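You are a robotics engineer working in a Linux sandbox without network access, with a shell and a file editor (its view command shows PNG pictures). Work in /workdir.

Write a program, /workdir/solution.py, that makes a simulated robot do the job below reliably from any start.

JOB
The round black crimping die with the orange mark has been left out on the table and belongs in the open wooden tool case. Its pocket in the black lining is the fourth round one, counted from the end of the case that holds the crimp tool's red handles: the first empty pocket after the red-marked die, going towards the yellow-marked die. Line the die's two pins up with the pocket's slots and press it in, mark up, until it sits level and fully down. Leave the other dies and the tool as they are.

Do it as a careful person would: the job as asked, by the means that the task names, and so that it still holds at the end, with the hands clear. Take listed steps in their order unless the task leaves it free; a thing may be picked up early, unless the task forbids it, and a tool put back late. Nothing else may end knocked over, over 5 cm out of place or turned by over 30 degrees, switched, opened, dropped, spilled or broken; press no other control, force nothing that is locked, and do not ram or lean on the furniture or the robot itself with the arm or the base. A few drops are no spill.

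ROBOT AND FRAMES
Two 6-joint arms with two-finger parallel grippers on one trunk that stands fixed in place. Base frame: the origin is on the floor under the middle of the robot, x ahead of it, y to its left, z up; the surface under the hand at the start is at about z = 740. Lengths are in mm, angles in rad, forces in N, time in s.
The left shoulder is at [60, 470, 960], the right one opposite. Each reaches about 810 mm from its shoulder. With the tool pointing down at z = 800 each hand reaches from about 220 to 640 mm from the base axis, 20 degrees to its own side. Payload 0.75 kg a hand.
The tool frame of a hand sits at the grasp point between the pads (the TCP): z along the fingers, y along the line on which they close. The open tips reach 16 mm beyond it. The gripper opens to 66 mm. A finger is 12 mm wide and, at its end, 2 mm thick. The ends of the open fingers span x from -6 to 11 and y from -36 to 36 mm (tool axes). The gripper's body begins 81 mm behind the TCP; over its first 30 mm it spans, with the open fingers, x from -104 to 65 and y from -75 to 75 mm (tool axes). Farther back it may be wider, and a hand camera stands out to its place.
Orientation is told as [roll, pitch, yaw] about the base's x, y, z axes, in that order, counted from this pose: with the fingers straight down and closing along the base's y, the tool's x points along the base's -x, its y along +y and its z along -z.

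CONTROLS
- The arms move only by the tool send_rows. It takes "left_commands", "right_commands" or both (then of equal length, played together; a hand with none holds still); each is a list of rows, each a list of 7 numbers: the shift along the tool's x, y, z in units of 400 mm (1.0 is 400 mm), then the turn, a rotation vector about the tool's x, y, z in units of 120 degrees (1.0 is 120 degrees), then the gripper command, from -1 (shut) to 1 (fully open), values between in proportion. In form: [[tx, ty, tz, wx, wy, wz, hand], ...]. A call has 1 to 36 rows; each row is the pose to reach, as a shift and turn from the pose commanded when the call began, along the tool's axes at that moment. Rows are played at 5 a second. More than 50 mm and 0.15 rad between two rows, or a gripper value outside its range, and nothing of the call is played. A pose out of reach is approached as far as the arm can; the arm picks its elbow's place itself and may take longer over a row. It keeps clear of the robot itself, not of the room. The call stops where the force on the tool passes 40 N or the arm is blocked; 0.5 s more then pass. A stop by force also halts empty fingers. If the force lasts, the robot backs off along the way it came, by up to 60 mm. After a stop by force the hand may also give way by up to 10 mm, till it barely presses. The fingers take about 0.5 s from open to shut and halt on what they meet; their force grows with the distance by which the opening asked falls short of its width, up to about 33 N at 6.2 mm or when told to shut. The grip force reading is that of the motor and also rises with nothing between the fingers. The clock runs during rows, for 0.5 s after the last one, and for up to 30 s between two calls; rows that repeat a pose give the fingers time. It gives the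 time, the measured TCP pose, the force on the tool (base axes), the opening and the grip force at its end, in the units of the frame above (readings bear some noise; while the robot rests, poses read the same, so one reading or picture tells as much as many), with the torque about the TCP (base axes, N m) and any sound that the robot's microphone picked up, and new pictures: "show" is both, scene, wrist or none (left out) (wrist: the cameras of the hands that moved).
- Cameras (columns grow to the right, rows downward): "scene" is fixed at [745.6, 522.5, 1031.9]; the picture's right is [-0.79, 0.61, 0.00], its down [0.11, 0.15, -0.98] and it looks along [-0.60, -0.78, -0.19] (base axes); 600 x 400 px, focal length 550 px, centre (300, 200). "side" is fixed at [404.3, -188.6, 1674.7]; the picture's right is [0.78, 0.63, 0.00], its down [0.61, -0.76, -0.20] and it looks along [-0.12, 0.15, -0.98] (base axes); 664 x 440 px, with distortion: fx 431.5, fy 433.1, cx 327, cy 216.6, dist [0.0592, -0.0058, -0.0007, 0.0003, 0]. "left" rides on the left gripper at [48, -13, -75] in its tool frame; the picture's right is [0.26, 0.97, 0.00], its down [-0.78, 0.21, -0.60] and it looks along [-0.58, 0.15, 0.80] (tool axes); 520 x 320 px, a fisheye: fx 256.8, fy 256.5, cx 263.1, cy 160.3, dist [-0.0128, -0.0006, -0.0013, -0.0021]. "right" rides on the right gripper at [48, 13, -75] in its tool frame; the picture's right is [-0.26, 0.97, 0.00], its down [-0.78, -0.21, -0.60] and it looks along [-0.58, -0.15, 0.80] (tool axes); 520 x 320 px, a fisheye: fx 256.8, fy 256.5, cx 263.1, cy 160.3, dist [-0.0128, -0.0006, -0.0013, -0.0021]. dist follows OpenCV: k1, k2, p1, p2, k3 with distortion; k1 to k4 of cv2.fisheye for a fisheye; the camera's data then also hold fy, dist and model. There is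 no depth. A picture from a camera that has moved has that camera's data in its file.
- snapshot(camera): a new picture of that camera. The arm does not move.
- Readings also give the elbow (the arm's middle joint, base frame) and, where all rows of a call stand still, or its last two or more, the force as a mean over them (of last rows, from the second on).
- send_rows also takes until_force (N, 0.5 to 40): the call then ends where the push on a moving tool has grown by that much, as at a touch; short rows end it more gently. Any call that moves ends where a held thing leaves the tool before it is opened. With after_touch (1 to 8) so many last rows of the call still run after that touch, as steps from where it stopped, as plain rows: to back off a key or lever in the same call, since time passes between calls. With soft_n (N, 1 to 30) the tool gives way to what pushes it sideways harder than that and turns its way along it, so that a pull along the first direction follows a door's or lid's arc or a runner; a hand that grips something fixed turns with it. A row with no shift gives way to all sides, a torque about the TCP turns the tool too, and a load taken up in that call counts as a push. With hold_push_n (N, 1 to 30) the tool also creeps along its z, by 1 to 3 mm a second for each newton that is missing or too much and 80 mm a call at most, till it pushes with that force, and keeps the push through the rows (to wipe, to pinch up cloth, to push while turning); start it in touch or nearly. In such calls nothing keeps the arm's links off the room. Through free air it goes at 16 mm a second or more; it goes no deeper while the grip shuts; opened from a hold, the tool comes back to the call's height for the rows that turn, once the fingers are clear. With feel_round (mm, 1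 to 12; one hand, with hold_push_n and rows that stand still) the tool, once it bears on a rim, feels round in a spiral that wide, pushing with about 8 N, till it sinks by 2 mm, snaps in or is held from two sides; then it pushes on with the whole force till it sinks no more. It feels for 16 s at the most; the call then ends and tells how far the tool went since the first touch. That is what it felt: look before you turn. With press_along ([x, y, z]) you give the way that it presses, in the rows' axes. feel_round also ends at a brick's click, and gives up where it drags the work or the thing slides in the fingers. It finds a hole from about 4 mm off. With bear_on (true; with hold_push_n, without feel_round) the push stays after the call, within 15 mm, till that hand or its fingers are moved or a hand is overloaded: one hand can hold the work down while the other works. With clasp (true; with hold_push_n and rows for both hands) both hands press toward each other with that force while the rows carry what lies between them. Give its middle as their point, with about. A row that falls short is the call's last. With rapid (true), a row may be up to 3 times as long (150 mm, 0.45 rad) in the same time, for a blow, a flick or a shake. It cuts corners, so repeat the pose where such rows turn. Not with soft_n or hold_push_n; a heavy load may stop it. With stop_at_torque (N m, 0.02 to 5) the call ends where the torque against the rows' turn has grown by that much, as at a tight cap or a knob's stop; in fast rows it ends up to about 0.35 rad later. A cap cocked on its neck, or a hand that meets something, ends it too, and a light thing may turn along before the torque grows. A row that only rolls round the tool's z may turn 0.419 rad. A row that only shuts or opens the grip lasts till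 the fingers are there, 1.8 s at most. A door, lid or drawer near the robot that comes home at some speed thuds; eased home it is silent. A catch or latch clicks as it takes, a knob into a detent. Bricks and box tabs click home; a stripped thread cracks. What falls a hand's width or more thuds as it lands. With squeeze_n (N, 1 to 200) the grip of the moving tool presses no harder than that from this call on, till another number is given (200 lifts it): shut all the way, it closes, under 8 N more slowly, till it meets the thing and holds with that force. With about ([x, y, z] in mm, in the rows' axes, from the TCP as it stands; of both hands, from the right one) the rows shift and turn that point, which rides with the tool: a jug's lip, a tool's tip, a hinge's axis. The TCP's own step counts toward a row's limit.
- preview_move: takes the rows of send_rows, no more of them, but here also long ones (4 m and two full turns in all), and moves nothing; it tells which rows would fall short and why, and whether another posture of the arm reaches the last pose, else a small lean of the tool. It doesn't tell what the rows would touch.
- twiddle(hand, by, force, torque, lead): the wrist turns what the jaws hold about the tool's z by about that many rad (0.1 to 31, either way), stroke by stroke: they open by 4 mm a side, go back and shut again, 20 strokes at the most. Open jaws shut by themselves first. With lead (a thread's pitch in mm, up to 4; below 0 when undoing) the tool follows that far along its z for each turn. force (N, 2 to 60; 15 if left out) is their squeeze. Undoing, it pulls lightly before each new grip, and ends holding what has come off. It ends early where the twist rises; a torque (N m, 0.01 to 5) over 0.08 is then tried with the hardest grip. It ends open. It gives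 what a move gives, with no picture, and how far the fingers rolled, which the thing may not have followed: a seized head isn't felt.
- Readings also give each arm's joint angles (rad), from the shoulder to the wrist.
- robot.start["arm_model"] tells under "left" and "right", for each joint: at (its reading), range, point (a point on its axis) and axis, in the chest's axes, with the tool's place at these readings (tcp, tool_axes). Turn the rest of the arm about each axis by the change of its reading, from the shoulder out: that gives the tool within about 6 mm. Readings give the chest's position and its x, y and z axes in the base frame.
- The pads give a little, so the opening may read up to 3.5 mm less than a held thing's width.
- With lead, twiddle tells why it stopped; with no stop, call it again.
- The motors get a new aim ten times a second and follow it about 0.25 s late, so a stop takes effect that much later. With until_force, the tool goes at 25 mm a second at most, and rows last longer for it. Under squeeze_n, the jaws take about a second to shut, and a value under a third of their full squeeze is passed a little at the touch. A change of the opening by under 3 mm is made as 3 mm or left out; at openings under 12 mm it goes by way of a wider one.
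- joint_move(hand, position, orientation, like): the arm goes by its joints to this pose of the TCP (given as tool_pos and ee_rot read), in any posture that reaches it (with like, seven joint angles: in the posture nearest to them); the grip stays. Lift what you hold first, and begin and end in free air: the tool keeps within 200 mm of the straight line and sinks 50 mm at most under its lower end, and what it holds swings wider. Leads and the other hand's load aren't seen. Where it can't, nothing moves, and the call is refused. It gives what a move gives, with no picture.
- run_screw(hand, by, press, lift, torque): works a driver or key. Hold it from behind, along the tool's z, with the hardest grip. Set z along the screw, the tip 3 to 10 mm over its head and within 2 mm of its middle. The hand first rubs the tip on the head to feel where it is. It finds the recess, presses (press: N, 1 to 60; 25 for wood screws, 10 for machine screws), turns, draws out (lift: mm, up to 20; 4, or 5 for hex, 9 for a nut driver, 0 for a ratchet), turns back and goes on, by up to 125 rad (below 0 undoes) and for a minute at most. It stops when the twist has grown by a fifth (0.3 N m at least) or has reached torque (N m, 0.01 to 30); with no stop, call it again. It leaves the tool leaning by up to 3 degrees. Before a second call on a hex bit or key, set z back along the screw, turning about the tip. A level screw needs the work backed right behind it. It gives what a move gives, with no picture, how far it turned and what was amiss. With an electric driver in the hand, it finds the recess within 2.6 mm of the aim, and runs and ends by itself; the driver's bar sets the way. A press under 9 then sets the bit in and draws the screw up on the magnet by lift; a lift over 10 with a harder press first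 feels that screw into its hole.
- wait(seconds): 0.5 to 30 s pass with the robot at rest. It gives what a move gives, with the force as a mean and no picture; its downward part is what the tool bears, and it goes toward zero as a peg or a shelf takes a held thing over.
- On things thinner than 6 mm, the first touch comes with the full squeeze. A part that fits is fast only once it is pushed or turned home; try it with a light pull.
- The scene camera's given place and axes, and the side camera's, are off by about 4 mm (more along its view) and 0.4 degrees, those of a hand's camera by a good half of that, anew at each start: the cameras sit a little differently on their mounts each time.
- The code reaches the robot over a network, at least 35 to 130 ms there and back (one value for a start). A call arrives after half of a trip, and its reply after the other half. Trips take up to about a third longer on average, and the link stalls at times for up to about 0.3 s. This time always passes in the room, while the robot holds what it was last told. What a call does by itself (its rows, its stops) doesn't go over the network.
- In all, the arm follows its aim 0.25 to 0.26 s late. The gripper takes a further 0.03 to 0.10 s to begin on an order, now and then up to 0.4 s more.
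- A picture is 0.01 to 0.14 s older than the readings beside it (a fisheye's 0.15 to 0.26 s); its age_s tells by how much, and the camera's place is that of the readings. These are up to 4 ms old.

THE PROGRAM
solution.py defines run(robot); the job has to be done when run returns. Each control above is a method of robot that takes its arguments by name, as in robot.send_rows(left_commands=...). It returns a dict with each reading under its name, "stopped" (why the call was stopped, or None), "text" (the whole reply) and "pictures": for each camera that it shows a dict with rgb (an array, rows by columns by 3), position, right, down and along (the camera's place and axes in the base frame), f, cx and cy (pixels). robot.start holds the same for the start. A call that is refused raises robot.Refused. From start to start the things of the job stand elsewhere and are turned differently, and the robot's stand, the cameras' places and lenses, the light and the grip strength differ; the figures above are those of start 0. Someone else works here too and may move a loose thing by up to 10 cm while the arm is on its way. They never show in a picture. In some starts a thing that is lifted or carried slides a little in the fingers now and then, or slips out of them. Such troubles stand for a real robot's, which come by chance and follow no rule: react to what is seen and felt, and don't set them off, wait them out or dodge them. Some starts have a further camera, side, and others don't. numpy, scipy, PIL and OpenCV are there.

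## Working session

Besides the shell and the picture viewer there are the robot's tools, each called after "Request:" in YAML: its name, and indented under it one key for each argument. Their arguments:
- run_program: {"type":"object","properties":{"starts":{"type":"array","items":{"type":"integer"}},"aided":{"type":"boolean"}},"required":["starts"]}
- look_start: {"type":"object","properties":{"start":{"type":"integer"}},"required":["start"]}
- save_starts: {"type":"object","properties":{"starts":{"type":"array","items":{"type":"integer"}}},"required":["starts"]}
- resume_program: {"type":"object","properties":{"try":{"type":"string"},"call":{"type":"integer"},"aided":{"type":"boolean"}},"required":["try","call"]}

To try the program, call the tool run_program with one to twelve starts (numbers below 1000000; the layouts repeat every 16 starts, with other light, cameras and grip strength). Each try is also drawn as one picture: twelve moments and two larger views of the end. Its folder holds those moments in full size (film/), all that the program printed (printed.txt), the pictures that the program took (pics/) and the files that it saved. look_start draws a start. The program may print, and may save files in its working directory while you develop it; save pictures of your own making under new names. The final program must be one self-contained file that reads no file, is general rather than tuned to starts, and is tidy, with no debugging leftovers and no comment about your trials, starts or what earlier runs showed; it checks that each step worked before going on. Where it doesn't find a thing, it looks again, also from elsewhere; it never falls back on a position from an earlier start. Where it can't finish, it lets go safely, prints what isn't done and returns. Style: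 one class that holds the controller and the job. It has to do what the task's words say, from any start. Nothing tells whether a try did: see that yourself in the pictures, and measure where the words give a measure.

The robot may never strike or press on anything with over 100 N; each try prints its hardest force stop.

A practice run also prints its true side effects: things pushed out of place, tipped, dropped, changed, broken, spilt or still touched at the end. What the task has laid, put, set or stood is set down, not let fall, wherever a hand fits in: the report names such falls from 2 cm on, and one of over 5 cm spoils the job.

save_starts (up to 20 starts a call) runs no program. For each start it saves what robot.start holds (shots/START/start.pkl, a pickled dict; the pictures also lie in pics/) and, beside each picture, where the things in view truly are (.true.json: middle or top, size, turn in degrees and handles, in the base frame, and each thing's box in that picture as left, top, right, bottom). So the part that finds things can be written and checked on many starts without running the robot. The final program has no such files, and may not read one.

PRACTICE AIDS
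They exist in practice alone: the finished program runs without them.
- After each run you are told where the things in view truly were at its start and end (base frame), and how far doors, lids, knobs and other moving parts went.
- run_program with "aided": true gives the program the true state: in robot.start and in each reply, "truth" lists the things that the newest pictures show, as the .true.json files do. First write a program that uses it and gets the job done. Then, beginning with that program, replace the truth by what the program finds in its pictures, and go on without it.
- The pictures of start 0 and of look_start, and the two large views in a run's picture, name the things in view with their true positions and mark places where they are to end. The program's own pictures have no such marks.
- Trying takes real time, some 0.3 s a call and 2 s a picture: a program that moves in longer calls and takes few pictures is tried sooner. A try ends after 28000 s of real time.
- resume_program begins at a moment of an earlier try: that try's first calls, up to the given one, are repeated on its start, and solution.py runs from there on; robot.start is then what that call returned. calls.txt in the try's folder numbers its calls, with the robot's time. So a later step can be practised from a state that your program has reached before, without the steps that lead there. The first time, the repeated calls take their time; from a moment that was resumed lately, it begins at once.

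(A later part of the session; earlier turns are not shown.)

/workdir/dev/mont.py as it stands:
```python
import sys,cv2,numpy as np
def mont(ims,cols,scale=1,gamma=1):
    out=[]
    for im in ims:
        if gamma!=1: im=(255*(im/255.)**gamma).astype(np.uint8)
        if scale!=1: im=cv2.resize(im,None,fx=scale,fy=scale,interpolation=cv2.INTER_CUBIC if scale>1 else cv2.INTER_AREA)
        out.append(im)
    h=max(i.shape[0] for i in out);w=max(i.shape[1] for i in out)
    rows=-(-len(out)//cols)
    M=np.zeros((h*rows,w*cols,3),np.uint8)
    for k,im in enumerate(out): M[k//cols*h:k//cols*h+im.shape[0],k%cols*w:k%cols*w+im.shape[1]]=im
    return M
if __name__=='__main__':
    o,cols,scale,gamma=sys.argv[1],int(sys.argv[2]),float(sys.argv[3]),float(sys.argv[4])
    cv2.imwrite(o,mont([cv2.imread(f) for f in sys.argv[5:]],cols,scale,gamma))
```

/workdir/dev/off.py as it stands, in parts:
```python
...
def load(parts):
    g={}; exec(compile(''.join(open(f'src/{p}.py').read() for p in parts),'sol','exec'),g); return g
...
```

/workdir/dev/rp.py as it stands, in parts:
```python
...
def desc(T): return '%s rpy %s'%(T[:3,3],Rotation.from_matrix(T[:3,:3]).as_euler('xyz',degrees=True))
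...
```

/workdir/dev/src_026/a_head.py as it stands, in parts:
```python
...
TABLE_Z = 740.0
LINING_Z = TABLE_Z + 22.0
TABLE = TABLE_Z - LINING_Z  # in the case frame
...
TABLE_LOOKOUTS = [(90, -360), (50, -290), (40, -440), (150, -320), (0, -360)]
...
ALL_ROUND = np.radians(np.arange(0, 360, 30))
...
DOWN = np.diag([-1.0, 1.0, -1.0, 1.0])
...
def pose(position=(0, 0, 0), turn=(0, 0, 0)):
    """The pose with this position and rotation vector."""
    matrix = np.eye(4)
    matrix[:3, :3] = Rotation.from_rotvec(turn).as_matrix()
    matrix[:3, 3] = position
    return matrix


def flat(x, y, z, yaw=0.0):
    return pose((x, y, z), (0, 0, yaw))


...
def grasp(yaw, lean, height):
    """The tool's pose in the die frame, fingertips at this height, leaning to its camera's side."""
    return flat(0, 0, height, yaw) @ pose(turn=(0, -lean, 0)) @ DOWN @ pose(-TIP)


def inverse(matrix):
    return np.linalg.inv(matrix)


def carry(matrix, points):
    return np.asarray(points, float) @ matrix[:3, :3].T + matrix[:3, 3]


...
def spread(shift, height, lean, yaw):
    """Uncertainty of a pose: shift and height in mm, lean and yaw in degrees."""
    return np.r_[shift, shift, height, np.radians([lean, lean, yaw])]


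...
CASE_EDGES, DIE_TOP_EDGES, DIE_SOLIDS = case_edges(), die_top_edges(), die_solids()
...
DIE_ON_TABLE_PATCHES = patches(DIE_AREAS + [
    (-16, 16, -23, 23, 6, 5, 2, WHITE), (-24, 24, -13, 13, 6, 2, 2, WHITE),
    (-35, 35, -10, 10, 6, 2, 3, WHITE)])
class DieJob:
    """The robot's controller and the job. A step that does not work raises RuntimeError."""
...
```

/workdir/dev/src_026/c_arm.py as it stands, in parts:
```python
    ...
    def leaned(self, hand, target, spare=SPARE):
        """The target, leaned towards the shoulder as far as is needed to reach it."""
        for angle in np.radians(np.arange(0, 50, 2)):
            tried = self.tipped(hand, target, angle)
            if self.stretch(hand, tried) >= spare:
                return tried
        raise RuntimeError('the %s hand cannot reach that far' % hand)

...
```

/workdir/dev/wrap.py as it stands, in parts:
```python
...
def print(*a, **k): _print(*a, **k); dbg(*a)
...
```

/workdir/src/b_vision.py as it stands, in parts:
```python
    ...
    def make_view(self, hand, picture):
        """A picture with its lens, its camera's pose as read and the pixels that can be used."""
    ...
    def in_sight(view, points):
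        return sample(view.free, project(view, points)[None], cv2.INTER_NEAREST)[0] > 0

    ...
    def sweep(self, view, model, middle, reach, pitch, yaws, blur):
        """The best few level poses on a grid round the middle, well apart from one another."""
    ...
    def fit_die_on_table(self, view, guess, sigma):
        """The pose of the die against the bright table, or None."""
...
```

Request:
run_program:
  starts: [4008,4009,4010,4011,4012,4013,4014,4015]

```text
start 4008: the program ran to its end; ended at 155 s after 106 calls; force stops 0; side effects: none; picture: runs/033_start4008/film.png
truly, at the start (base frame, mm): orange marked die middle [525.0, -298.0, 746.0], turned 45.0 degrees; fourth die pocket top [440.0, 127.0, 751.0], turned -90.0 degrees; yellow marked die middle [440.0, 52.0, 757.0], turned -90.0 degrees; locator die middle [432.0, 13.0, 757.0], turned -90.0 degrees; red marked die middle [441.0, 163.0, 757.0], turned -90.0 degrees; crimp tool case middle [477.0, 94.0, 755.0], turned -90.0 degrees; spare screw packet middle [467.0, -22.0, 757.0], turned -90.0 degrees; small hex key middle [443.0, -52.0, 752.0], turned -90.0 degrees; crimp ram middle [505.0, -5.0, 758.0], slid to -0.0 (shut 0.0, open 4.0); crimp tool middle [522.0, 95.0, 759.0], turned -90.0 degrees; crimp tool handle middle [489.0, 183.0, 759.0], turned to -0.0 degrees (shut 0.0, open 13.0); crimp gauge middle [516.0, 160.0, 753.0], turned -84.0 degrees; instruction sheet middle [636.0, 84.0, 824.0], its own corners [[692.0, -58.0, 876.0], [692.0, 226.0, 876.0], [580.0, 226.0, 772.0], [580.0, -58.0, 773.0]], 76% lying open; case lid middle [642.0, 94.0, 821.0], turned to 137.0 degrees (shut 0.0, open 137.0); test set power switch middle [681.0, -416.0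, 889.0], turned to -14.0 degrees (shut -14.0, open 14.0); test phone cord middle [475.0, 329.0, 769.0]
truly, at the end (base frame, mm): orange marked die middle [442.0, 127.0, 757.0], turned -90.0 degrees; fourth die pocket top [440.0, 127.0, 751.0], turned -90.0 degrees; test phone cord middle [475.0, 329.0, 769.0]; red jumper wire middle [481.0, 311.0, 745.0]; carton lid middle [541.0, 401.0, 775.0], turned to 238.7 degrees (shut 0.0, open 240.0); gun lever middle [454.0, 523.0, 753.0], turned to -0.0 degrees (shut 0.0, open 20.0); phone hook switch middle [550.0, 340.0, 780.0], slid to 0.0 (shut 0.0, open 8.0); phone carton middle [543.0, 329.0, 775.0], turned -90.0 degrees; termination gun middle [473.0, 527.0, 753.0], turned -90.0 degrees; test phone middle [551.0, 336.0, 771.0], turned -90.0 degrees; wire hook middle [479.0, 563.0, 751.0], turned -56.0 degrees; hash key middle [610.0, 325.0, 803.0], slid to -0.0 (shut 0.0, open 2.0); red marked die middle [441.0, 163.0, 757.0], turned -90.0 degrees; crimp tool handle middle [489.0, 183.0, 759.0], turned to -0.0 degrees (shut 0.0, open 13.0); nine key middle [621.0, 325.0, 803.0], slid to -0.0 (shut 0.0, open 2.0); six key middle [632.0, 325.0, 803.0], slid to -0.0 (shut 0.0, open 2.0)
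truly, parts that move: crimp ram slides from 0 (shut) to 4 (open) mm: -0 at the start, -0 to -0 on the way, -0 at the end; crimp tool handle turns from 0 (shut) to 13 (open) degrees: -0 at the start, -0 to -0 on the way, -0 at the end; case lid turns from 0 (shut) to 137 (open) degrees: 137 at the start, 137 to 137 on the way, 137 at the end; test set power switch turns from -14 (shut) to 14 (open) degrees: -14 at the start, -14 to -14 on the way, -14 at the end; second case latch turns from 0 (shut) to 110 (open) degrees: 84 at the start, 84 to 84 on the way, 84 at the end; carton lid turns from 0 (shut) to 240 (open) degrees: 238.7 at the start, 238.7 to 238.7 on the way, 238.7 at the end; gun lever turns from 0 (shut) to 20 (open) degrees: -0 at the start, -0 to -0 on the way, -0 at the end; star key slides from 0 (shut) to 2 (open) mm: -0 at the start, -0 to -0 on the way, -0 at the end
The die sits level and fully down in its pocket.

start 4009: the program ran to its end; ended at 172 s after 113 calls; force stops 0; side effects: none; picture: runs/033_start4009/film.png
truly, at the start (base frame, mm): orange marked die middle [536.0, -300.0, 746.0], turned -14.0 degrees; fourth die pocket top [440.0, 127.0, 751.0], turned -90.0 degrees; yellow marked die middle [440.0, 52.0, 757.0], turned -90.0 degrees; locator die middle [432.0, 13.0, 757.0], turned -90.0 degrees; red marked die middle [441.0, 163.0, 757.0], turned -90.0 degrees; spare screw packet middle [467.0, -22.0, 757.0], turned -90.0 degrees; small hex key middle [443.0, -52.0, 752.0], turned -90.0 degrees; crimp tool case middle [477.0, 94.0, 755.0], turned -90.0 degrees; crimp ram middle [505.0, -5.0, 758.0], slid to -0.0 (shut 0.0, open 4.0); crimp tool middle [522.0, 95.0, 759.0], turned -90.0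 degrees; crimp tool handle middle [489.0, 183.0, 759.0], turned to -0.0 degrees (shut 0.0, open 13.0); crimp gauge middle [516.0, 160.0, 753.0], turned -84.0 degrees; instruction sheet middle [636.0, 84.0, 824.0], its own corners [[692.0, -58.0, 876.0], [692.0, 226.0, 876.0], [580.0, 226.0, 772.0], [580.0, -58.0, 773.0]], 76% lying open; case lid middle [642.0, 94.0, 821.0], turned to 137.0 degrees (shut 0.0, open 137.0); test phone cord middle [475.0, 329.0, 769.0]
truly, at the end (base frame, mm): orange marked die middle [440.0, 128.0, 757.0], turned -90.0 degrees; fourth die pocket top [440.0, 127.0, 751.0], turned -90.0 degrees; test phone cord middle [475.0, 329.0, 769.0]; green tie wire middle [455.0, 471.0, 758.0]; carton lid middle [541.0, 401.0, 775.0], turned to 238.7 degrees (shut 0.0, open 240.0); gun lever middle [454.0, 523.0, 753.0], turned to -0.0 degrees (shut 0.0, open 20.0); phone hook switch middle [550.0, 340.0, 780.0], slid to 0.0 (shut 0.0, open 8.0); phone carton middle [543.0, 329.0, 775.0], turned -90.0 degrees; termination gun middle [473.0, 527.0, 753.0], turned -90.0 degrees; test phone middle [551.0, 336.0, 771.0], turned -90.0 degrees; outer fold of the carton lid middle [539.0, 434.0, 741.0], turned to 0.7 degrees (shut -58.0, open 150.0); wire hook middle [479.0, 563.0, 751.0], turned -56.0 degrees; red marked die middle [441.0, 163.0, 757.0], turned -90.0 degrees; crimp tool handle middle [489.0, 183.0, 759.0], turned to -0.0 degrees (shut 0.0, open 13.0); test set power switch middle [681.0, -416.0, 889.0], turned to -14.0 degrees (shut -14.0, open 14.0); small hex key middle [443.0, -52.0, 752.0], turned -90.0 degrees
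truly, parts that move: crimp ram slides from 0 (shut) to 4 (open) mm: -0 at the start, -0 to -0 on the way, -0 at the end; crimp tool handle turns from 0 (shut) to 13 (open) degrees: -0 at the start, -0 to -0 on the way, -0 at the end; case lid turns from 0 (shut) to 137 (open) degrees: 137 at the start, 137 to 137 on the way, 137 at the end; test set power switch turns from -14 (shut) to 14 (open) degrees: -14 at the start, -14 to -14 on the way, -14 at the end; mode dial turns from -100 (shut) to 50 (open) degrees: -100 at the start, -100 to -100 on the way, -100 at the end; first case latch turns from 0 (shut) to 110 (open) degrees: 84 at the start, 84 to 84 on the way, 84 at the end; carton lid turns from 0 (shut) to 240 (open) degrees: 238.7 at the start, 238.7 to 238.7 on the way, 238.7 at the end; gun lever turns from 0 (shut) to 20 (open) degrees: -0 at the start, -0 to -0 on the way, -0 at the end
The die sits level and fully down in its pocket.

start 4010: the program ran to its end; ended at 259 s after 156 calls; force stops 0; side effects: none; picture: runs/033_start4010/film.png
truly, at the start (base frame, mm): orange marked die middle [569.0, -142.0, 746.0], turned 6.0 degrees; fourth die pocket top [490.0, 177.0, 751.0], turned -90.0 degrees; yellow marked die middle [490.0, 102.0, 757.0], turned -90.0 degrees; locator die middle [482.0, 63.0, 757.0], turned -90.0 degrees; red marked die middle [491.0, 213.0, 757.0], turned -90.0 degrees; crimp tool case middle [527.0, 144.0, 755.0], turned -90.0 degrees; spare screw packet middle [517.0, 28.0, 757.0], turned -90.0 degrees; small hex key middle [493.0, -2.0, 752.0], turned -90.0 degrees; crimp tool handle middle [539.0, 233.0, 759.0], turned to -0.0 degrees (shut 0.0, open 13.0); crimp ram middle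 [555.0, 45.0, 758.0], slid to -0.0 (shut 0.0, open 4.0); crimp tool middle [572.0, 145.0, 759.0], turned -90.0 degrees; crimp gauge middle [566.0, 210.0, 753.0], turned -84.0 degrees; test phone cord middle [525.0, 379.0, 769.0]; instruction sheet middle [686.0, 134.0, 824.0], its own corners [[742.0, -8.0, 876.0], [742.0, 276.0, 876.0], [630.0, 276.0, 772.0], [630.0, -8.0, 773.0]], 76% lying open; red jumper wire middle [531.0, 361.0, 745.0]; case lid middle [692.0, 144.0, 821.0], turned to 137.0 degrees (shut 0.0, open 137.0)
truly, at the end (base frame, mm): orange marked die middle [492.0, 175.0, 757.0], turned -90.0 degrees; fourth die pocket top [490.0, 177.0, 751.0], turned -90.0 degrees; test phone cord middle [525.0, 379.0, 769.0]; red jumper wire middle [531.0, 361.0, 745.0]; green tie wire middle [505.0, 521.0, 758.0]; red marked die middle [491.0, 213.0, 757.0], turned -90.0 degrees; phone hook switch middle [600.0, 390.0, 780.0], slid to 0.0 (shut 0.0, open 8.0); carton lid middle [591.0, 451.0, 775.0], turned to 238.7 degrees (shut 0.0, open 240.0); crimp tool handle middle [539.0, 233.0, 759.0], turned to -0.0 degrees (shut 0.0, open 13.0); phone carton middle [593.0, 379.0, 775.0], turned -90.0 degrees; gun lever middle [504.0, 573.0, 753.0], turned to -0.0 degrees (shut 0.0, open 20.0); test phone middle [601.0, 386.0, 771.0], turned -90.0 degrees; termination gun middle [523.0, 577.0, 753.0], turned -90.0 degrees; outer fold of the carton lid middle [589.0, 484.0, 741.0], turned to 0.7 degrees (shut -58.0, open 150.0); zero key middle [660.0, 386.0, 803.0], slid to -0.0 (shut 0.0, open 2.0); hash key middle [660.0, 375.0, 803.0], slid to -0.0 (shut 0.0, open 2.0)
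truly, parts that move: crimp tool handle turns from 0 (shut) to 13 (open) degrees: -0 at the start, -0 to -0 on the way, -0 at the end; crimp ram slides from 0 (shut) to 4 (open) mm: -0 at the start, -0 to -0 on the way, -0 at the end; case lid turns from 0 (shut) to 137 (open) degrees: 137 at the start, 137 to 137 on the way, 137 at the end; second case latch turns from 0 (shut) to 110 (open) degrees: 84 at the start, 84 to 84.1 on the way, 84.1 at the end; phone hook switch slides from 0 (shut) to 8 (open) mm: 0 at the start, 0 to 0 on the way, 0 at the end; carton lid turns from 0 (shut) to 240 (open) degrees: 238.7 at the start, 238.7 to 238.7 on the way, 238.7 at the end; gun lever turns from 0 (shut) to 20 (open) degrees: -0 at the start, -0 to -0 on the way, -0 at the end; outer fold of the carton lid turns from -58 (shut) to 150 (open) degrees: 0.7 at the start, 0.7 to 0.7 on the way, 0.7 at the end
Starting the step again: the die is not seen where it was.
Starting the step again: the die is not seen where it was.
The die sits level and fully down in its pocket.

start 4011: the program ran to its end; ended at 166 s after 110 calls; force stops 0; side effects: none; picture: runs/033_start4011/film.png
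truly, at the start (base frame, mm): orange marked die middle [672.0, -260.0, 746.0], turned 162.0 degrees; fourth die pocket top [490.0, 77.0, 751.0], turned -90.0 degrees; yellow marked die middle [490.0, 2.0, 757.0], turned -90.0 degrees; red marked die middle [491.0, 113.0, 757.0], turned -90.0 degrees; locator die middle [482.0, -37.0, 757.0], turned -90.0 degrees; crimp tool case middle [527.0, 44.0, 755.0], turned -90.0 degrees; spare screw packet middle [517.0, -72.0, 757.0], turned -90.0 degrees; crimp tool handle middle [539.0, 133.0, 759.0], turned to -0.0 degrees (shut 0.0, open 13.0); small hex key middle [493.0, -102.0, 752.0], turned -90.0 degrees; crimp ram middle [555.0, -55.0, 758.0], slid to -0.0 (shut 0.0, open 4.0); crimp gauge middle [566.0, 110.0, 753.0], turned -84.0 degrees; crimp tool middle [572.0, 45.0, 759.0], turned -90.0 degrees; test phone cord middle [525.0, 279.0, 769.0]; test key middle [718.0, -701.0, 890.0], slid to -0.0 (shut 0.0, open 3.0); red jumper wire middle [531.0, 261.0, 745.0]
truly, at the end (base frame, mm): orange marked die middle [491.0, 75.0, 757.0], turned -90.0 degrees; fourth die pocket top [490.0, 77.0, 751.0], turned -90.0 degrees; green tie wire middle [505.0, 421.0, 758.0]; gun lever middle [504.0, 473.0, 753.0], turned to -0.0 degrees (shut 0.0, open 20.0); test phone cord middle [525.0, 279.0, 769.0]; termination gun middle [522.0, 477.0, 753.0], turned -90.0 degrees; wire hook middle [529.0, 513.0, 751.0], turned -56.0 degrees; carton lid middle [591.0, 351.0, 775.0], turned to 238.7 degrees (shut 0.0, open 240.0); red jumper wire middle [531.0, 261.0, 745.0]; phone hook switch middle [600.0, 290.0, 780.0], slid to 0.0 (shut 0.0, open 8.0); small hex key middle [493.0, -102.0, 752.0], turned -90.0 degrees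; outer fold of the carton lid middle [589.0, 384.0, 741.0], turned to 0.7 degrees (shut -58.0, open 150.0); phone carton middle [593.0, 279.0, 775.0], turned -90.0 degrees; test phone middle [601.0, 286.0, 771.0], turned -90.0 degrees; spare screw packet middle [517.0, -72.0, 757.0], turned -90.0 degrees; clamp screw middle [547.0, 601.0, 756.0], turned to -0.0 degrees (shut 0.0, open 360.0)
truly, parts that move: crimp tool handle turns from 0 (shut) to 13 (open) degrees: -0 at the start, -0 to -0 on the way, -0 at the end; crimp ram slides from 0 (shut) to 4 (open) mm: -0 at the start, -0 to -0 on the way, -0 at the end; test key slides from 0 (shut) to 3 (open) mm: -0 at the start, -0 to -0 on the way, -0 at the end; test set power switch turns from -14 (shut) to 14 (open) degrees: -14 at the start, -14 to -14 on the way, -14 at the end; case lid turns from 0 (shut) to 137 (open) degrees: 137 at the start, 137 to 137 on the way, 137 at the end; second case latch turns from 0 (shut) to 110 (open) degrees: 84 at the start, 84 to 84 on the way, 84 at the end; gun lever turns from 0 (shut) to 20 (open) degrees: -0 at the start, -0 to -0 on the way, -0 at the end; carton lid turns from 0 (shut) to 240 (open) degrees: 238.7 at the start, 238.7 to 238.7 on the way, 238.7 at the end
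The die sits level and fully down in its pocket.

start 4012: the program ran to its end; ended at 155 s after 112 calls; force stops 0; side effects: none; picture: runs/033_start4012/film.png
truly, at the start (base frame, mm): orange marked die middle [484.0, -271.0, 746.0], turned 149.0 degrees; fourth die pocket top [440.0, 77.0, 751.0], turned -90.0 degrees; small hex key middle [443.0, -102.0, 752.0], turned -90.0 degrees; red marked die middle [441.0, 113.0, 757.0], turned -90.0 degrees; yellow marked die middle [440.0, 2.0, 757.0], turned -90.0 degrees; locator die middle [432.0, -37.0, 757.0], turned -90.0 degrees; spare screw packet middle [467.0, -72.0, 757.0], turned -90.0 degrees; crimp tool case middle [477.0, 44.0, 755.0], turned -90.0 degrees; crimp tool handle middle [489.0, 133.0, 759.0], turned to -0.0 degrees (shut 0.0, open 13.0); crimp gauge middle [516.0, 110.0, 753.0], turned -84.0 degrees; crimp tool middle [522.0, 45.0, 759.0], turned -90.0 degrees; crimp ram middle [505.0, -55.0, 758.0], slid to -0.0 (shut 0.0, open 4.0); test phone cord middle [475.0, 279.0, 769.0]; instruction sheet middle [636.0, 34.0, 824.0], its own corners [[692.0, -108.0, 876.0], [692.0, 176.0, 876.0], [580.0, 176.0, 772.0], [580.0, -108.0, 773.0]], 76% lying open; case lid middle [642.0, 44.0, 821.0], turned to 137.0 degrees (shut 0.0, open 137.0); red jumper wire middle [481.0, 261.0, 745.0]
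truly, at the end (base frame, mm): orange marked die middle [441.0, 75.0, 757.0], turned -90.0 degrees; fourth die pocket top [440.0, 77.0, 751.0], turned -90.0 degrees; green tie wire middle [455.0, 421.0, 758.0]; test phone cord middle [475.0, 279.0, 769.0]; gun lever middle [454.0, 473.0, 753.0], turned to -0.0 degrees (shut 0.0, open 20.0); termination gun middle [472.0, 477.0, 753.0], turned -90.0 degrees; carton lid middle [541.0, 351.0, 775.0], turned to 238.7 degrees (shut 0.0, open 240.0); wire hook middle [479.0, 513.0, 751.0], turned -56.0 degrees; red jumper wire middle [481.0, 261.0, 745.0]; phone hook switch middle [550.0, 290.0, 780.0], slid to 0.0 (shut 0.0, open 8.0); outer fold of the carton lid middle [539.0, 384.0, 741.0], turned to 0.7 degrees (shut -58.0, open 150.0); phone carton middle [543.0, 279.0, 775.0], turned -90.0 degrees; test phone middle [551.0, 286.0, 771.0], turned -90.0 degrees; small hex key middle [443.0, -102.0, 752.0], turned -90.0 degrees; clamp screw middle [497.0, 601.0, 756.0], turned to -0.0 degrees (shut 0.0, open 360.0); spare screw packet middle [467.0, -72.0, 757.0], turned -90.0 degrees
truly, parts that move: crimp tool handle turns from 0 (shut) to 13 (open) degrees: -0 at the start, -0 to -0 on the way, -0 at the end; crimp ram slides from 0 (shut) to 4 (open) mm: -0 at the start, -0 to -0 on the way, -0 at the end; case lid turns from 0 (shut) to 137 (open) degrees: 137 at the start, 137 to 137 on the way, 137 at the end; gun lever turns from 0 (shut) to 20 (open) degrees: -0 at the start, -0 to -0 on the way, -0 at the end; carton lid turns from 0 (shut) to 240 (open) degrees: 238.7 at the start, 238.7 to 238.7 on the way, 238.7 at the end; outer fold of the carton lid turns from -58 (shut) to 150 (open) degrees: 0.7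 at the start, 0.7 to 0.7 on the way, 0.7 at the end; clamp screw turns from 0 (shut) to 360 (open) degrees: -0 at the start, -0 to -0 on the way, -0 at the end; gun lever turns from 0 (shut) to 20 (open) degrees: -0 at the start, -0 to -0 on the way, -0 at the end
The die sits level and fully down in its pocket.

start 4013: the program ran to its end; ended at 155 s after 107 calls; force stops 0; side effects: none; picture: runs/033_start4013/film.png
truly, at the start (base frame, mm): orange marked die middle [552.0, -218.0, 746.0], turned -76.0 degrees; fourth die pocket top [390.0, 127.0, 751.0], turned -90.0 degrees; yellow marked die middle [390.0, 52.0, 757.0], turned -90.0 degrees; red marked die middle [391.0, 163.0, 757.0], turned -90.0 degrees; locator die middle [382.0, 13.0, 757.0], turned -90.0 degrees; crimp tool case middle [427.0, 94.0, 755.0], turned -90.0 degrees; test set power switch middle [631.0, -416.0, 889.0], turned to -14.0 degrees (shut -14.0, open 14.0); crimp tool handle middle [439.0, 183.0, 759.0], turned to -0.0 degrees (shut 0.0, open 13.0); crimp tool middle [472.0, 95.0, 759.0], turned -90.0 degrees; spare screw packet middle [417.0, -22.0, 757.0], turned -90.0 degrees; crimp gauge middle [466.0, 160.0, 753.0], turned -84.0 degrees; crimp ram middle [455.0, -5.0, 758.0], slid to -0.0 (shut 0.0, open 4.0); small hex key middle [393.0, -52.0, 752.0], turned -90.0 degrees; instruction sheet middle [586.0, 84.0, 824.0], its own corners [[642.0, -58.0, 876.0], [642.0, 226.0, 876.0], [530.0, 226.0, 772.0], [530.0, -58.0, 773.0]], 76% lying open; case lid middle [592.0, 94.0, 821.0], turned to 137.0 degrees (shut 0.0, open 137.0); mode dial middle [612.0, -536.0, 890.0], turned to -100.0 degrees (shut -100.0, open 50.0)
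truly, at the end (base frame, mm): orange marked die middle [390.0, 127.0, 757.0], turned -91.0 degrees; fourth die pocket top [390.0, 127.0, 751.0], turned -90.0 degrees; test phone cord middle [425.0, 329.0, 769.0]; green tie wire middle [405.0, 471.0, 758.0]; carton lid middle [491.0, 402.0, 775.0], turned to 238.7 degrees (shut 0.0, open 240.0); phone hook switch middle [500.0, 340.0, 780.0], slid to 0.0 (shut 0.0, open 8.0); phone carton middle [493.0, 329.0, 775.0], turned -90.0 degrees; gun lever middle [404.0, 523.0, 753.0], turned to -0.0 degrees (shut 0.0, open 20.0); test phone middle [501.0, 336.0, 771.0], turned -90.0 degrees; termination gun middle [423.0, 527.0, 753.0], turned -90.0 degrees; outer fold of the carton lid middle [489.0, 434.0, 741.0], turned to 0.7 degrees (shut -58.0, open 150.0); test set power switch middle [631.0, -416.0, 889.0], turned to -14.0 degrees (shut -14.0, open 14.0); wire hook middle [429.0, 563.0, 751.0], turned -56.0 degrees; crimp tool handle middle [439.0, 183.0, 759.0], turned to -0.0 degrees (shut 0.0, open 13.0); red marked die middle [391.0, 163.0, 757.0], turned -90.0 degrees; mode dial middle [612.0, -536.0, 890.0], turned to -100.0 degrees (shut -100.0, open 50.0)
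truly, parts that move: test set power switch turns from -14 (shut) to 14 (open) degrees: -14 at the start, -14 to -14 on the way, -14 at the end; crimp tool handle turns from 0 (shut) to 13 (open) degrees: -0 at the start, -0 to -0 on the way, -0 at the end; crimp ram slides from 0 (shut) to 4 (open) mm: -0 at the start, -0 to -0 on the way, -0 at the end; case lid turns from 0 (shut) to 137 (open) degrees: 137 at the start, 137 to 137 on the way, 137 at the end; mode dial turns from -100 (shut) to 50 (open) degrees: -100 at the start, -100 to -100 on the way, -100 at the end; second case latch turns from 0 (shut) to 110 (open) degrees: 84 at the start, 84 to 84 on the way, 84 at the end; carton lid turns from 0 (shut) to 240 (open) degrees: 238.7 at the start, 238.7 to 238.7 on the way, 238.7 at the end; gun lever turns from 0 (shut) to 20 (open) degrees: -0 at the start, -0 to -0 on the way, -0 at the end
The die sits level and fully down in its pocket.

start 4014: the program ran to its end; ended at 187 s after 116 calls; force stops 0; side effects: none; picture: runs/033_start4014/film.png
truly, at the start (base frame, mm): orange marked die middle [529.0, -262.0, 746.0], turned 29.0 degrees; fourth die pocket top [490.0, 77.0, 751.0], turned -90.0 degrees; red marked die middle [491.0, 113.0, 757.0], turned -90.0 degrees; small hex key middle [493.0, -102.0, 752.0], turned -90.0 degrees; yellow marked die middle [490.0, 2.0, 757.0], turned -90.0 degrees; crimp tool handle middle [539.0, 133.0, 759.0], turned to -0.0 degrees (shut 0.0, open 13.0); locator die middle [482.0, -37.0, 757.0], turned -90.0 degrees; crimp tool case middle [527.0, 45.0, 755.0], turned -90.0 degrees; spare screw packet middle [517.0, -72.0, 757.0], turned -90.0 degrees; crimp gauge middle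 [566.0, 110.0, 753.0], turned -84.0 degrees; test phone cord middle [525.0, 279.0, 769.0]; crimp tool middle [572.0, 45.0, 759.0], turned -90.0 degrees; crimp ram middle [555.0, -54.0, 758.0], slid to -0.0 (shut 0.0, open 4.0); red jumper wire middle [531.0, 261.0, 745.0]; phone carton middle [593.0, 279.0, 775.0], turned -90.0 degrees; phone hook switch middle [600.0, 290.0, 780.0], slid to 0.0 (shut 0.0, open 8.0)
truly, at the end (base frame, mm): orange marked die middle [491.0, 76.0, 757.0], turned -90.0 degrees; fourth die pocket top [489.0, 77.0, 751.0], turned -90.0 degrees; green tie wire middle [505.0, 421.0, 758.0]; gun lever middle [504.0, 473.0, 753.0], turned to -0.0 degrees (shut 0.0, open 20.0); test phone cord middle [525.0, 279.0, 769.0]; termination gun middle [522.0, 477.0, 753.0], turned -90.0 degrees; wire hook middle [529.0, 513.0, 751.0], turned -56.0 degrees; carton lid middle [591.0, 352.0, 775.0], turned to 238.7 degrees (shut 0.0, open 240.0); red jumper wire middle [531.0, 261.0, 745.0]; phone hook switch middle [600.0, 290.0, 780.0], slid to 0.0 (shut 0.0, open 8.0); small hex key middle [492.0, -102.0, 752.0], turned -90.0 degrees; outer fold of the carton lid middle [589.0, 384.0, 741.0], turned to 0.7 degrees (shut -58.0, open 150.0); phone carton middle [593.0, 279.0, 775.0], turned -90.0 degrees; test phone middle [601.0, 286.0, 771.0], turned -90.0 degrees; spare screw packet middle [516.0, -72.0, 757.0], turned -90.0 degrees; clamp screw middle [547.0, 601.0, 756.0], turned to -0.0 degrees (shut 0.0, open 360.0)
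truly, parts that move: crimp tool handle turns from 0 (shut) to 13 (open) degrees: -0 at the start, -0 to -0 on the way, -0 at the end; crimp ram slides from 0 (shut) to 4 (open) mm: -0 at the start, -0 to -0 on the way, -0 at the end; phone hook switch slides from 0 (shut) to 8 (open) mm: 0 at the start, 0 to 0 on the way, 0 at the end; case lid turns from 0 (shut) to 137 (open) degrees: 137 at the start, 137 to 137 on the way, 137 at the end; gun lever turns from 0 (shut) to 20 (open) degrees: -0 at the start, -0 to -0 on the way, -0 at the end; carton lid turns from 0 (shut) to 240 (open) degrees: 238.7 at the start, 238.7 to 238.7 on the way, 238.7 at the end; outer fold of the carton lid turns from -58 (shut) to 150 (open) degrees: 0.7 at the start, 0.7 to 0.7 on the way, 0.7 at the end; clamp screw turns from 0 (shut) to 360 (open) degrees: -0 at the start, -0 to -0 on the way, -0 at the end
Starting the step again: the die is not seen where it was.
The die sits level and fully down in its pocket.

start 4015: the program ran to its end; ended at 145 s after 104 calls; force stops 0; side effects: none; picture: runs/033_start4015/film.png
truly, at the start (base frame, mm): orange marked die middle [582.0, -238.0, 746.0], turned -95.0 degrees; fourth die pocket top [490.0, 127.0, 751.0], turned -90.0 degrees; small hex key middle [493.0, -52.0, 752.0], turned -90.0 degrees; spare screw packet middle [517.0, -22.0, 757.0], turned -90.0 degrees; yellow marked die middle [490.0, 52.0, 757.0], turned -90.0 degrees; red marked die middle [491.0, 163.0, 757.0], turned -90.0 degrees; locator die middle [482.0, 13.0, 757.0], turned -90.0 degrees; crimp ram middle [555.0, -4.0, 758.0], slid to -0.0 (shut 0.0, open 4.0); crimp tool case middle [527.0, 95.0, 755.0], turned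 -90.0 degrees; crimp tool handle middle [539.0, 183.0, 759.0], turned to -0.0 degrees (shut 0.0, open 13.0); crimp gauge middle [566.0, 160.0, 753.0], turned -84.0 degrees; crimp tool middle [572.0, 95.0, 759.0], turned -90.0 degrees; test phone plug middle [516.0, 292.0, 749.0], turned -90.0 degrees; test set power switch middle [731.0, -416.0, 889.0], turned to -14.0 degrees (shut -14.0, open 14.0); test phone cord middle [525.0, 329.0, 769.0]; red jumper wire middle [531.0, 311.0, 745.0]
truly, at the end (base frame, mm): orange marked die middle [491.0, 127.0, 757.0], turned -90.0 degrees; fourth die pocket top [490.0, 127.0, 751.0], turned -90.0 degrees; test phone cord middle [525.0, 329.0, 769.0]; green tie wire middle [505.0, 471.0, 758.0]; test phone plug middle [516.0, 292.0, 749.0], turned -90.0 degrees; red jumper wire middle [531.0, 311.0, 745.0]; gun lever middle [504.0, 523.0, 753.0], turned to -0.0 degrees (shut 0.0, open 20.0); carton lid middle [591.0, 402.0, 775.0], turned to 238.7 degrees (shut 0.0, open 240.0); phone hook switch middle [600.0, 340.0, 780.0], slid to 0.0 (shut 0.0, open 8.0); termination gun middle [522.0, 527.0, 753.0], turned -90.0 degrees; phone carton middle [593.0, 329.0, 775.0], turned -90.0 degrees; red marked die middle [491.0, 163.0, 757.0], turned -90.0 degrees; wire hook middle [529.0, 563.0, 751.0], turned -56.0 degrees; test phone middle [601.0, 336.0, 771.0], turned -90.0 degrees; outer fold of the carton lid middle [589.0, 434.0, 741.0], turned to 0.7 degrees (shut -58.0, open 150.0); crimp tool handle middle [539.0, 183.0, 759.0], turned to -0.0 degrees (shut 0.0, open 13.0)
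truly, parts that move: crimp ram slides from 0 (shut) to 4 (open) mm: -0 at the start, -0 to -0 on the way, -0 at the end; crimp tool handle turns from 0 (shut) to 13 (open) degrees: -0 at the start, -0 to -0 on the way, -0 at the end; test set power switch turns from -14 (shut) to 14 (open) degrees: -14 at the start, -14 to -14 on the way, -14 at the end; case lid turns from 0 (shut) to 137 (open) degrees: 137 at the start, 137 to 137 on the way, 137 at the end; gun lever turns from 0 (shut) to 20 (open) degrees: -0 at the start, -0 to -0 on the way, -0 at the end; carton lid turns from 0 (shut) to 240 (open) degrees: 238.7 at the start, 238.7 to 238.7 on the way, 238.7 at the end; outer fold of the carton lid turns from -58 (shut) to 150 (open) degrees: 0.7 at the start, 0.7 to 0.7 on the way, 0.7 at the end; second case latch turns from 0 (shut) to 110 (open) degrees: 84 at the start, 84 to 84 on the way, 84 at the end
The die sits level and fully down in its pocket.
```

```bash
cd /workdir && cp solution.py dev/final_v3.py && python3 - <<'EOF'
import cv2,glob,numpy as np
ims=[]
for d in sorted(glob.glob('runs/03[23]_start*')):
    f=sorted(glob.glob(d+'/pics/*_left.png'))[-1]
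    im=cv2.imread(f); im=(255*(im/255.)**.6).astype(np.uint8)[0:220,130:470].copy()
    im=cv2.resize(im,None,fx=1.3,fy=1.3,interpolation=cv2.INTER_CUBIC)
    cv2.putText(im,d[-4:],(5,22),0,0.7,(0,255,255),2); ims.append(im)
cv2.imwrite('dev/ends.png',np.vstack([np.hstack(ims[i:i+4]) for i in range(0,16,4)]))
rows=[]
for d,k in (('runs/033_start4010',18),('runs/033_start4014',6),('runs/032_start4003',6)):
    fs=sorted(glob.glob(d+'/pics/*_right.png'))[3:3+k]; ims=[]
    for f in fs:
        im=cv2.resize(cv2.imread(f),None,fx=.6,fy=.6,interpolation=cv2.INTER_AREA)
        cv2.putText(im,d[-4:]+':'+f.split('/')[-1][:3],(5,16),0,0.5,(0,0,255),1); ims.append(im)
    while len(ims)%6: ims.append(ims[0]*0)
    rows+=[np.hstack(ims[i:i+6]) for i in range(0,len(ims),6)]
cv2.imwrite('dev/moved.png',np.vstack(rows))
EOF
```

```text
(no output)
```

View /workdir/dev/ends.png

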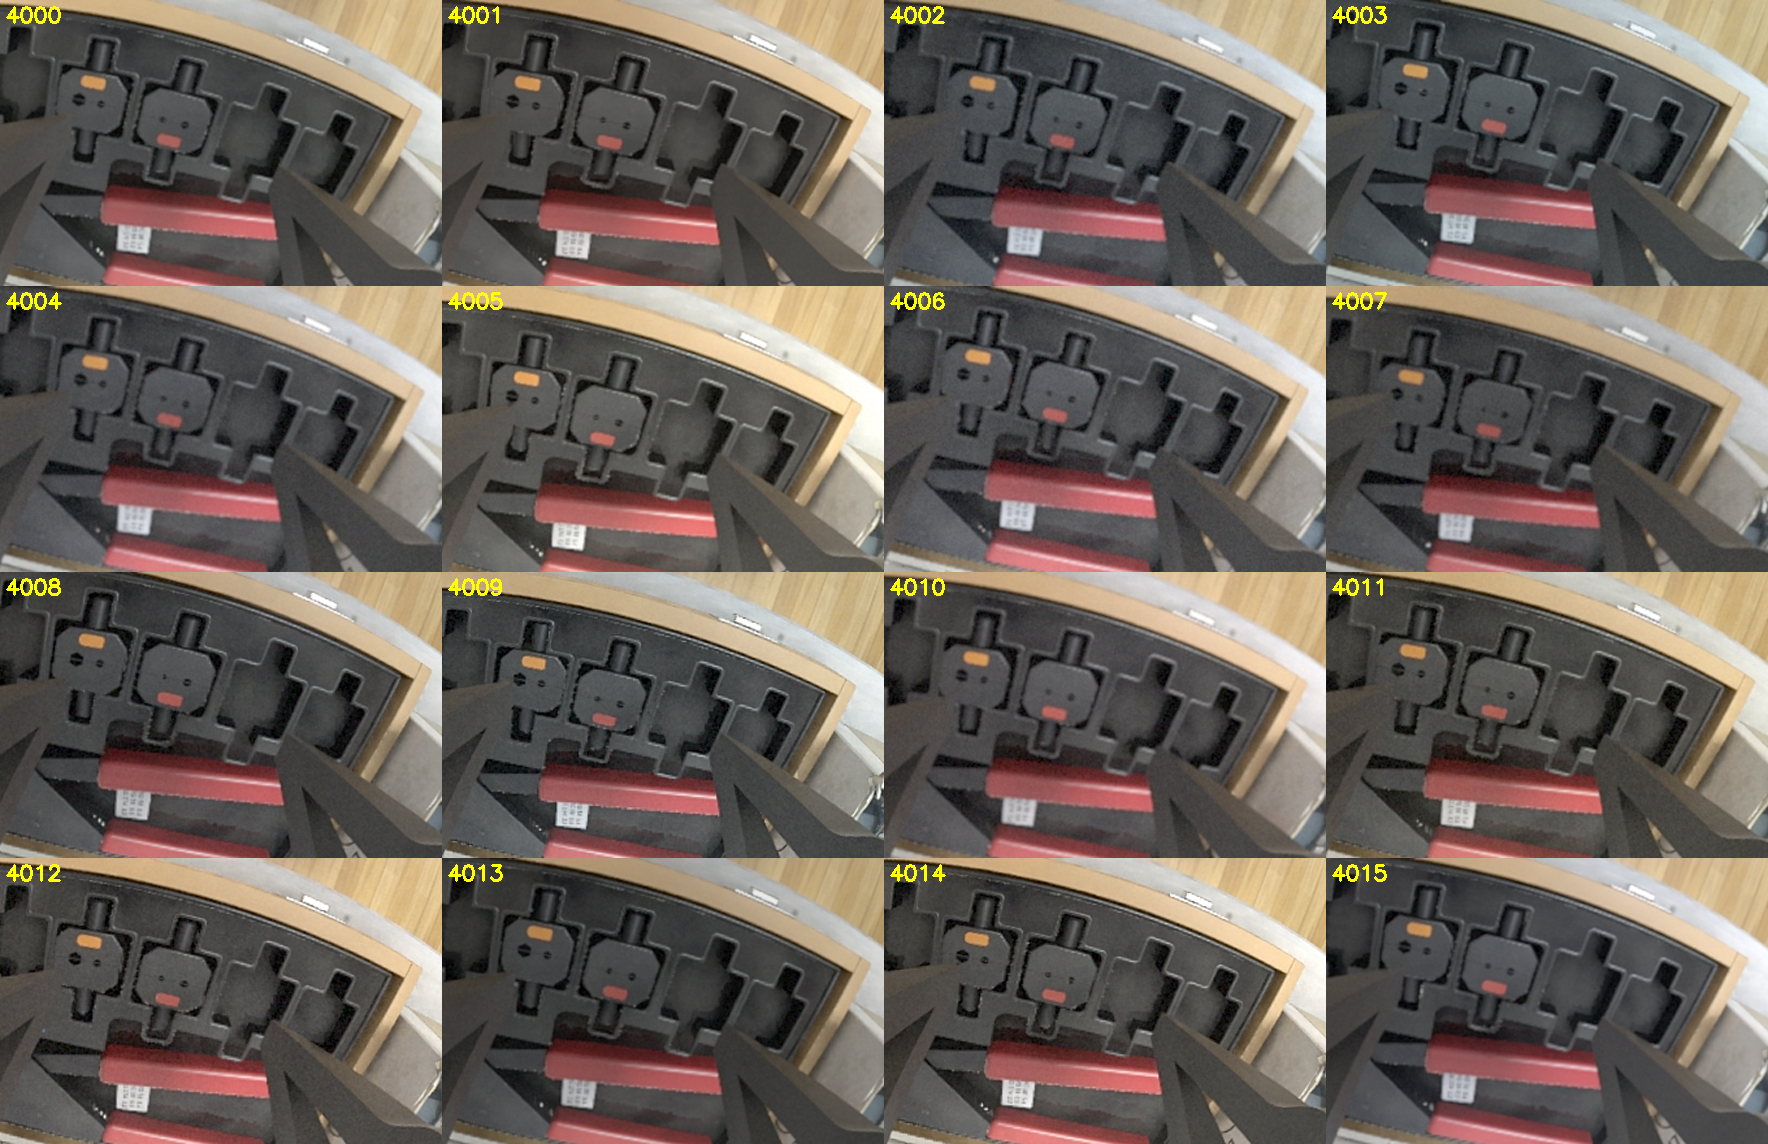

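View /workdir/dev/moved.png

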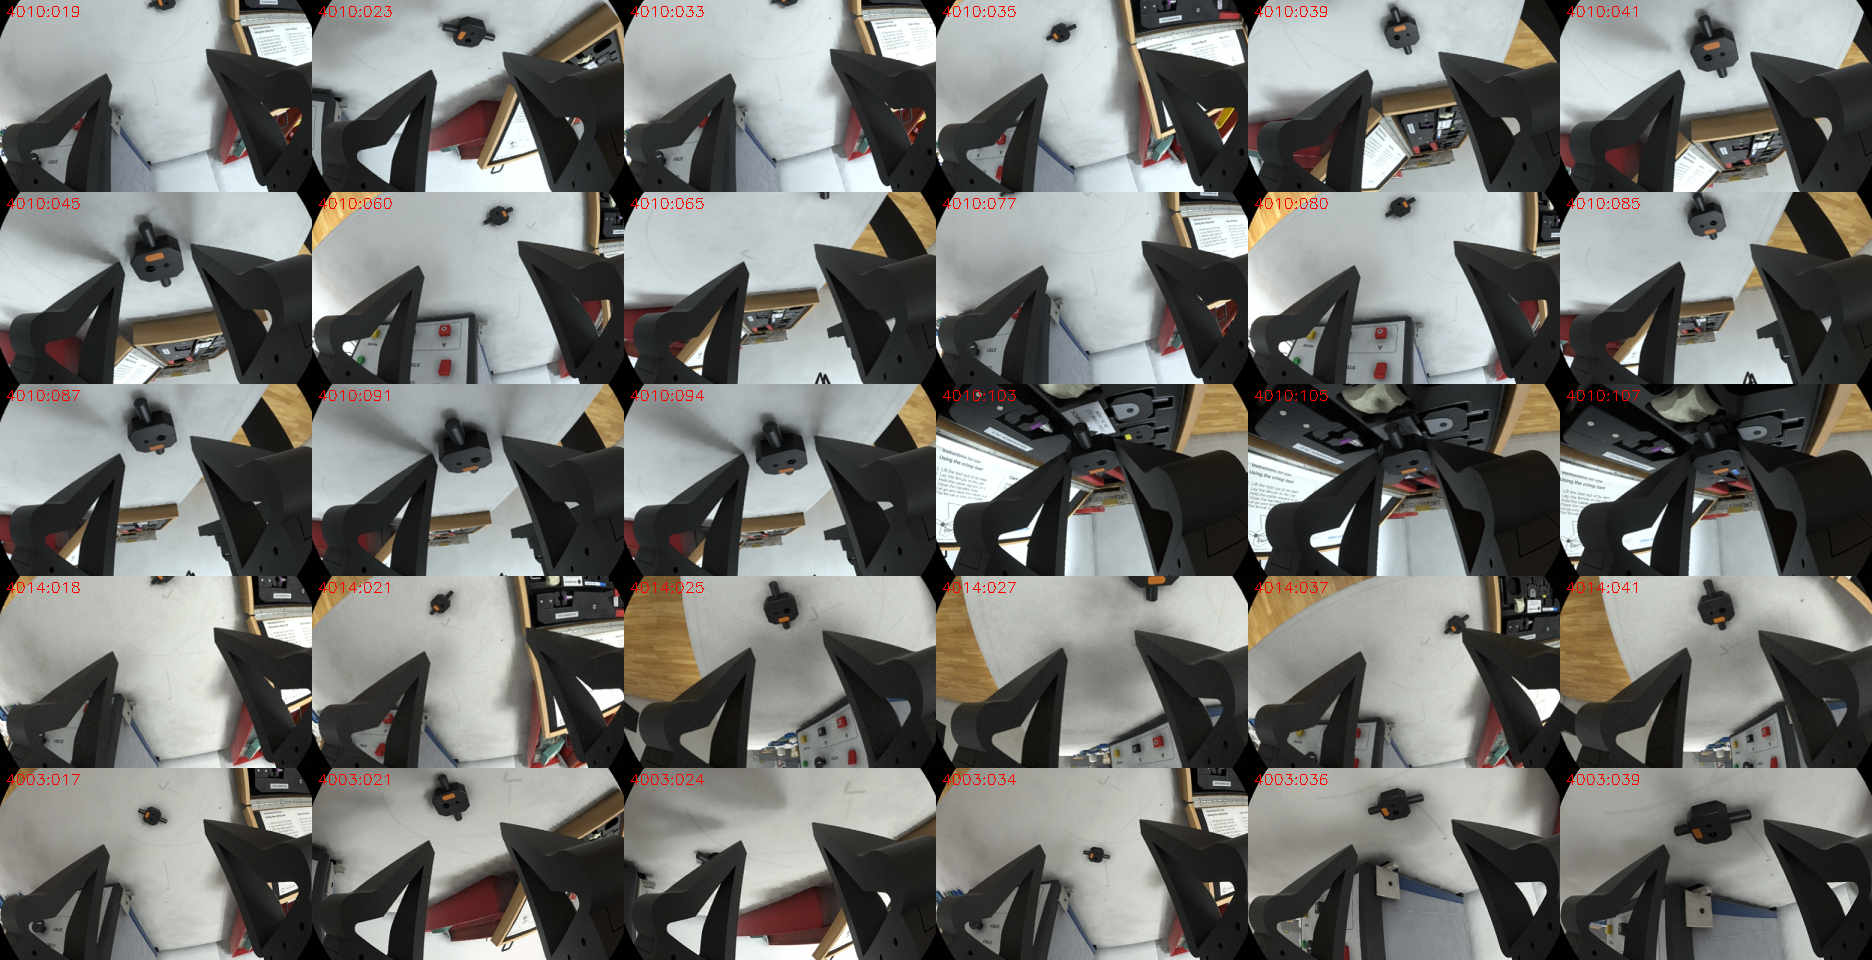

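```bash
cd /workdir && cat > dev/cut.py <<'EOF'
exec(open('dev/rp.py').read())
DieJob.say=lambda *a:None
st=pickle.load(open('shots/10/start.pkl','rb'))
j=DieJob(SimpleNamespace(start=st,Refused=KeyboardInterrupt)); m0=j.mount['right'].copy()
def view_of(run,k):
    p=json.load(open(f'runs/{run}/pics/{k}_right.json'))
    p['rgb']=cv2.imread(f'runs/{run}/pics/{k}_right.png')[...,::-1]
    cam=pose(p['position']); cam[:3,:3]=Rotation.from_matrix(np.transpose([p['right'],p['down'],p['along']])).as_matrix()
    tool=cam@inverse(m0)
    j.reading=dict(j.reading); j.reading['right_tool_pos']=tool[:3,3]
    j.reading['right_ee_rot']=Rotation.from_matrix(tool[:3,:3]@DOWN[:3,:3].T).as_euler('xyz')
    return j.make_view('right',p)
j.calibrated={'right'}
for run,k in (('033_start4010','019'),('033_start4010','033'),('033_start4010','035'),('033_start4014','018'),('033_start4014','021')):
  for rep in range(3):
    view=view_of(run,k); middle=np.r_[view.tool[:2,3],TABLE_Z]
    for guess in j.sweep(view, DIE_ON_TABLE_PATCHES, middle, 210, 6, ALL_ROUND, 2)[:1]:
        fit=j.fit_die_on_table(view,guess,spread(5,8,2,15))
        print(run,k,fit and '%s share %.2f count %d in sight %.2f'%(desc(fit.pose),fit.share,fit.count,j.in_sight(view,carry(fit.pose,np.vstack(DIE_SOLIDS))).mean()))
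# coverage of the lookouts
C=np.vstack(DIE_SOLIDS); pic=st['pictures']['right']
xs,ys=np.arange(-110,301,12),np.arange(-530,-235,14)
for cx,cy in ((390,77),(390,177),(490,77),(490,177)):
    case=flat(cx,cy,LINING_Z); V=[]
    for x,y in TABLE_LOOKOUTS:
        try: tool=j.leaned('right',case@flat(x,y,0)@grasp(0,0,150))
        except RuntimeError: continue
        j.reading['right_tool_pos']=tool[:3,3]; j.reading['right_ee_rot']=Rotation.from_matrix(tool[:3,:3]@DOWN[:3,:3].T).as_euler('xyz')
        V.append(j.make_view('right',pic))
    print(cx,cy,len(V))
    for y in ys[::2]:
        row=''
        for x in xs:
            s=[[j.in_sight(v,carry(case@flat(x,y,TABLE,a),C)).mean()*(np.abs(carry(case,(x,y,0))[:2]-v.tool[:2,3]).max()<210) for v in V] for a in (0,.8,1.6,2.4)]
            b=np.max(s,1).min(); row+='#' if b>.8 else '+' if b>.5 else '.'
        print('  %5d %s'%(y,row))
EOF
python3 dev/cut.py
```

```text
033_start4010 019 [ 565.8  -141.88  743.02] rpy [ -0.52  -1.5  -85.89] share 0.96 count 65 in sight 0.42
033_start4010 019 [ 565.83 -141.86  742.93] rpy [ -0.5   -1.47 -85.89] share 0.96 count 65 in sight 0.42
033_start4010 019 [ 565.8  -141.89  743.07] rpy [ -0.51  -1.51 -85.91] share 0.96 count 65 in sight 0.42
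033_start4010 033 None
033_start4010 033 None
033_start4010 033 None
033_start4010 035 [ 565.85 -142.38  736.99] rpy [ -0.17  -0.42 -85.33] share 0.98 count 124 in sight 1.00
033_start4010 035 [ 565.84 -142.37  737.01] rpy [ -0.19  -0.43 -85.33] share 0.98 count 124 in sight 1.00
033_start4010 035 [ 565.84 -142.38  737.01] rpy [ -0.22  -0.43 -85.33] share 0.98 count 124 in sight 1.00
033_start4014 018 None
033_start4014 018 None
033_start4014 018 None
033_start4014 021 [ 528.61 -256.12  737.9 ] rpy [  0.36  -0.22 -61.41] share 0.90 count 115 in sight 1.00
033_start4014 021 [ 528.6  -256.11  737.94] rpy [  0.37  -0.22 -61.4 ] share 0.90 count 115 in sight 1.00
033_start4014 021 [ 528.6  -256.12  737.94] rpy [  0.37  -0.21 -61.4 ] share 0.90 count 115 in sight 1.00
390 77 5
   -530 ++#############################...+
   -502 .++############################++##
   -474 ...+###############################
   -446 ....++#############################
   -418 .....++############################
   -390 .....+++###########################
   -362 ......++###########################
   -334 .......++##########################
   -306 ........+##########################
   -278 ........++#########################
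   -250 ........++######################.++
390 177 5
   -530 ++#############################...+
   -502 .++############################++##
   -474 ...+###############################
   -446 ....++#############################
   -418 .....++############################
   -390 .....+++###########################
   -362 ......++###########################
   -334 .......++##########################
   -306 ........+##########################
   -278 ........++#########################
   -250 ........++######################+++
490 77 5
   -530 ++#############################...+
   -502 .++################################
   -474 ...+###############################
   -446 ....++#############################
   -418 .....++############################
   -390 .....+++###########################
   -362 ......++###########################
   -334 .......++##########################
   -306 ........+##########################
   -278 ........++#########################
   -250 ........++#########################
490 177 5
   -530 ++#############################....
   -502 .++################################
   -474 ...+###############################
   -446 ....++#############################
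   -418 .....++############################
   -390 .....+++###########################
   -362 ......++###########################
   -334 .......++##########################
   -306 ........+##########################
   -278 ........++###+#####################
   -250 ........++#########################
```

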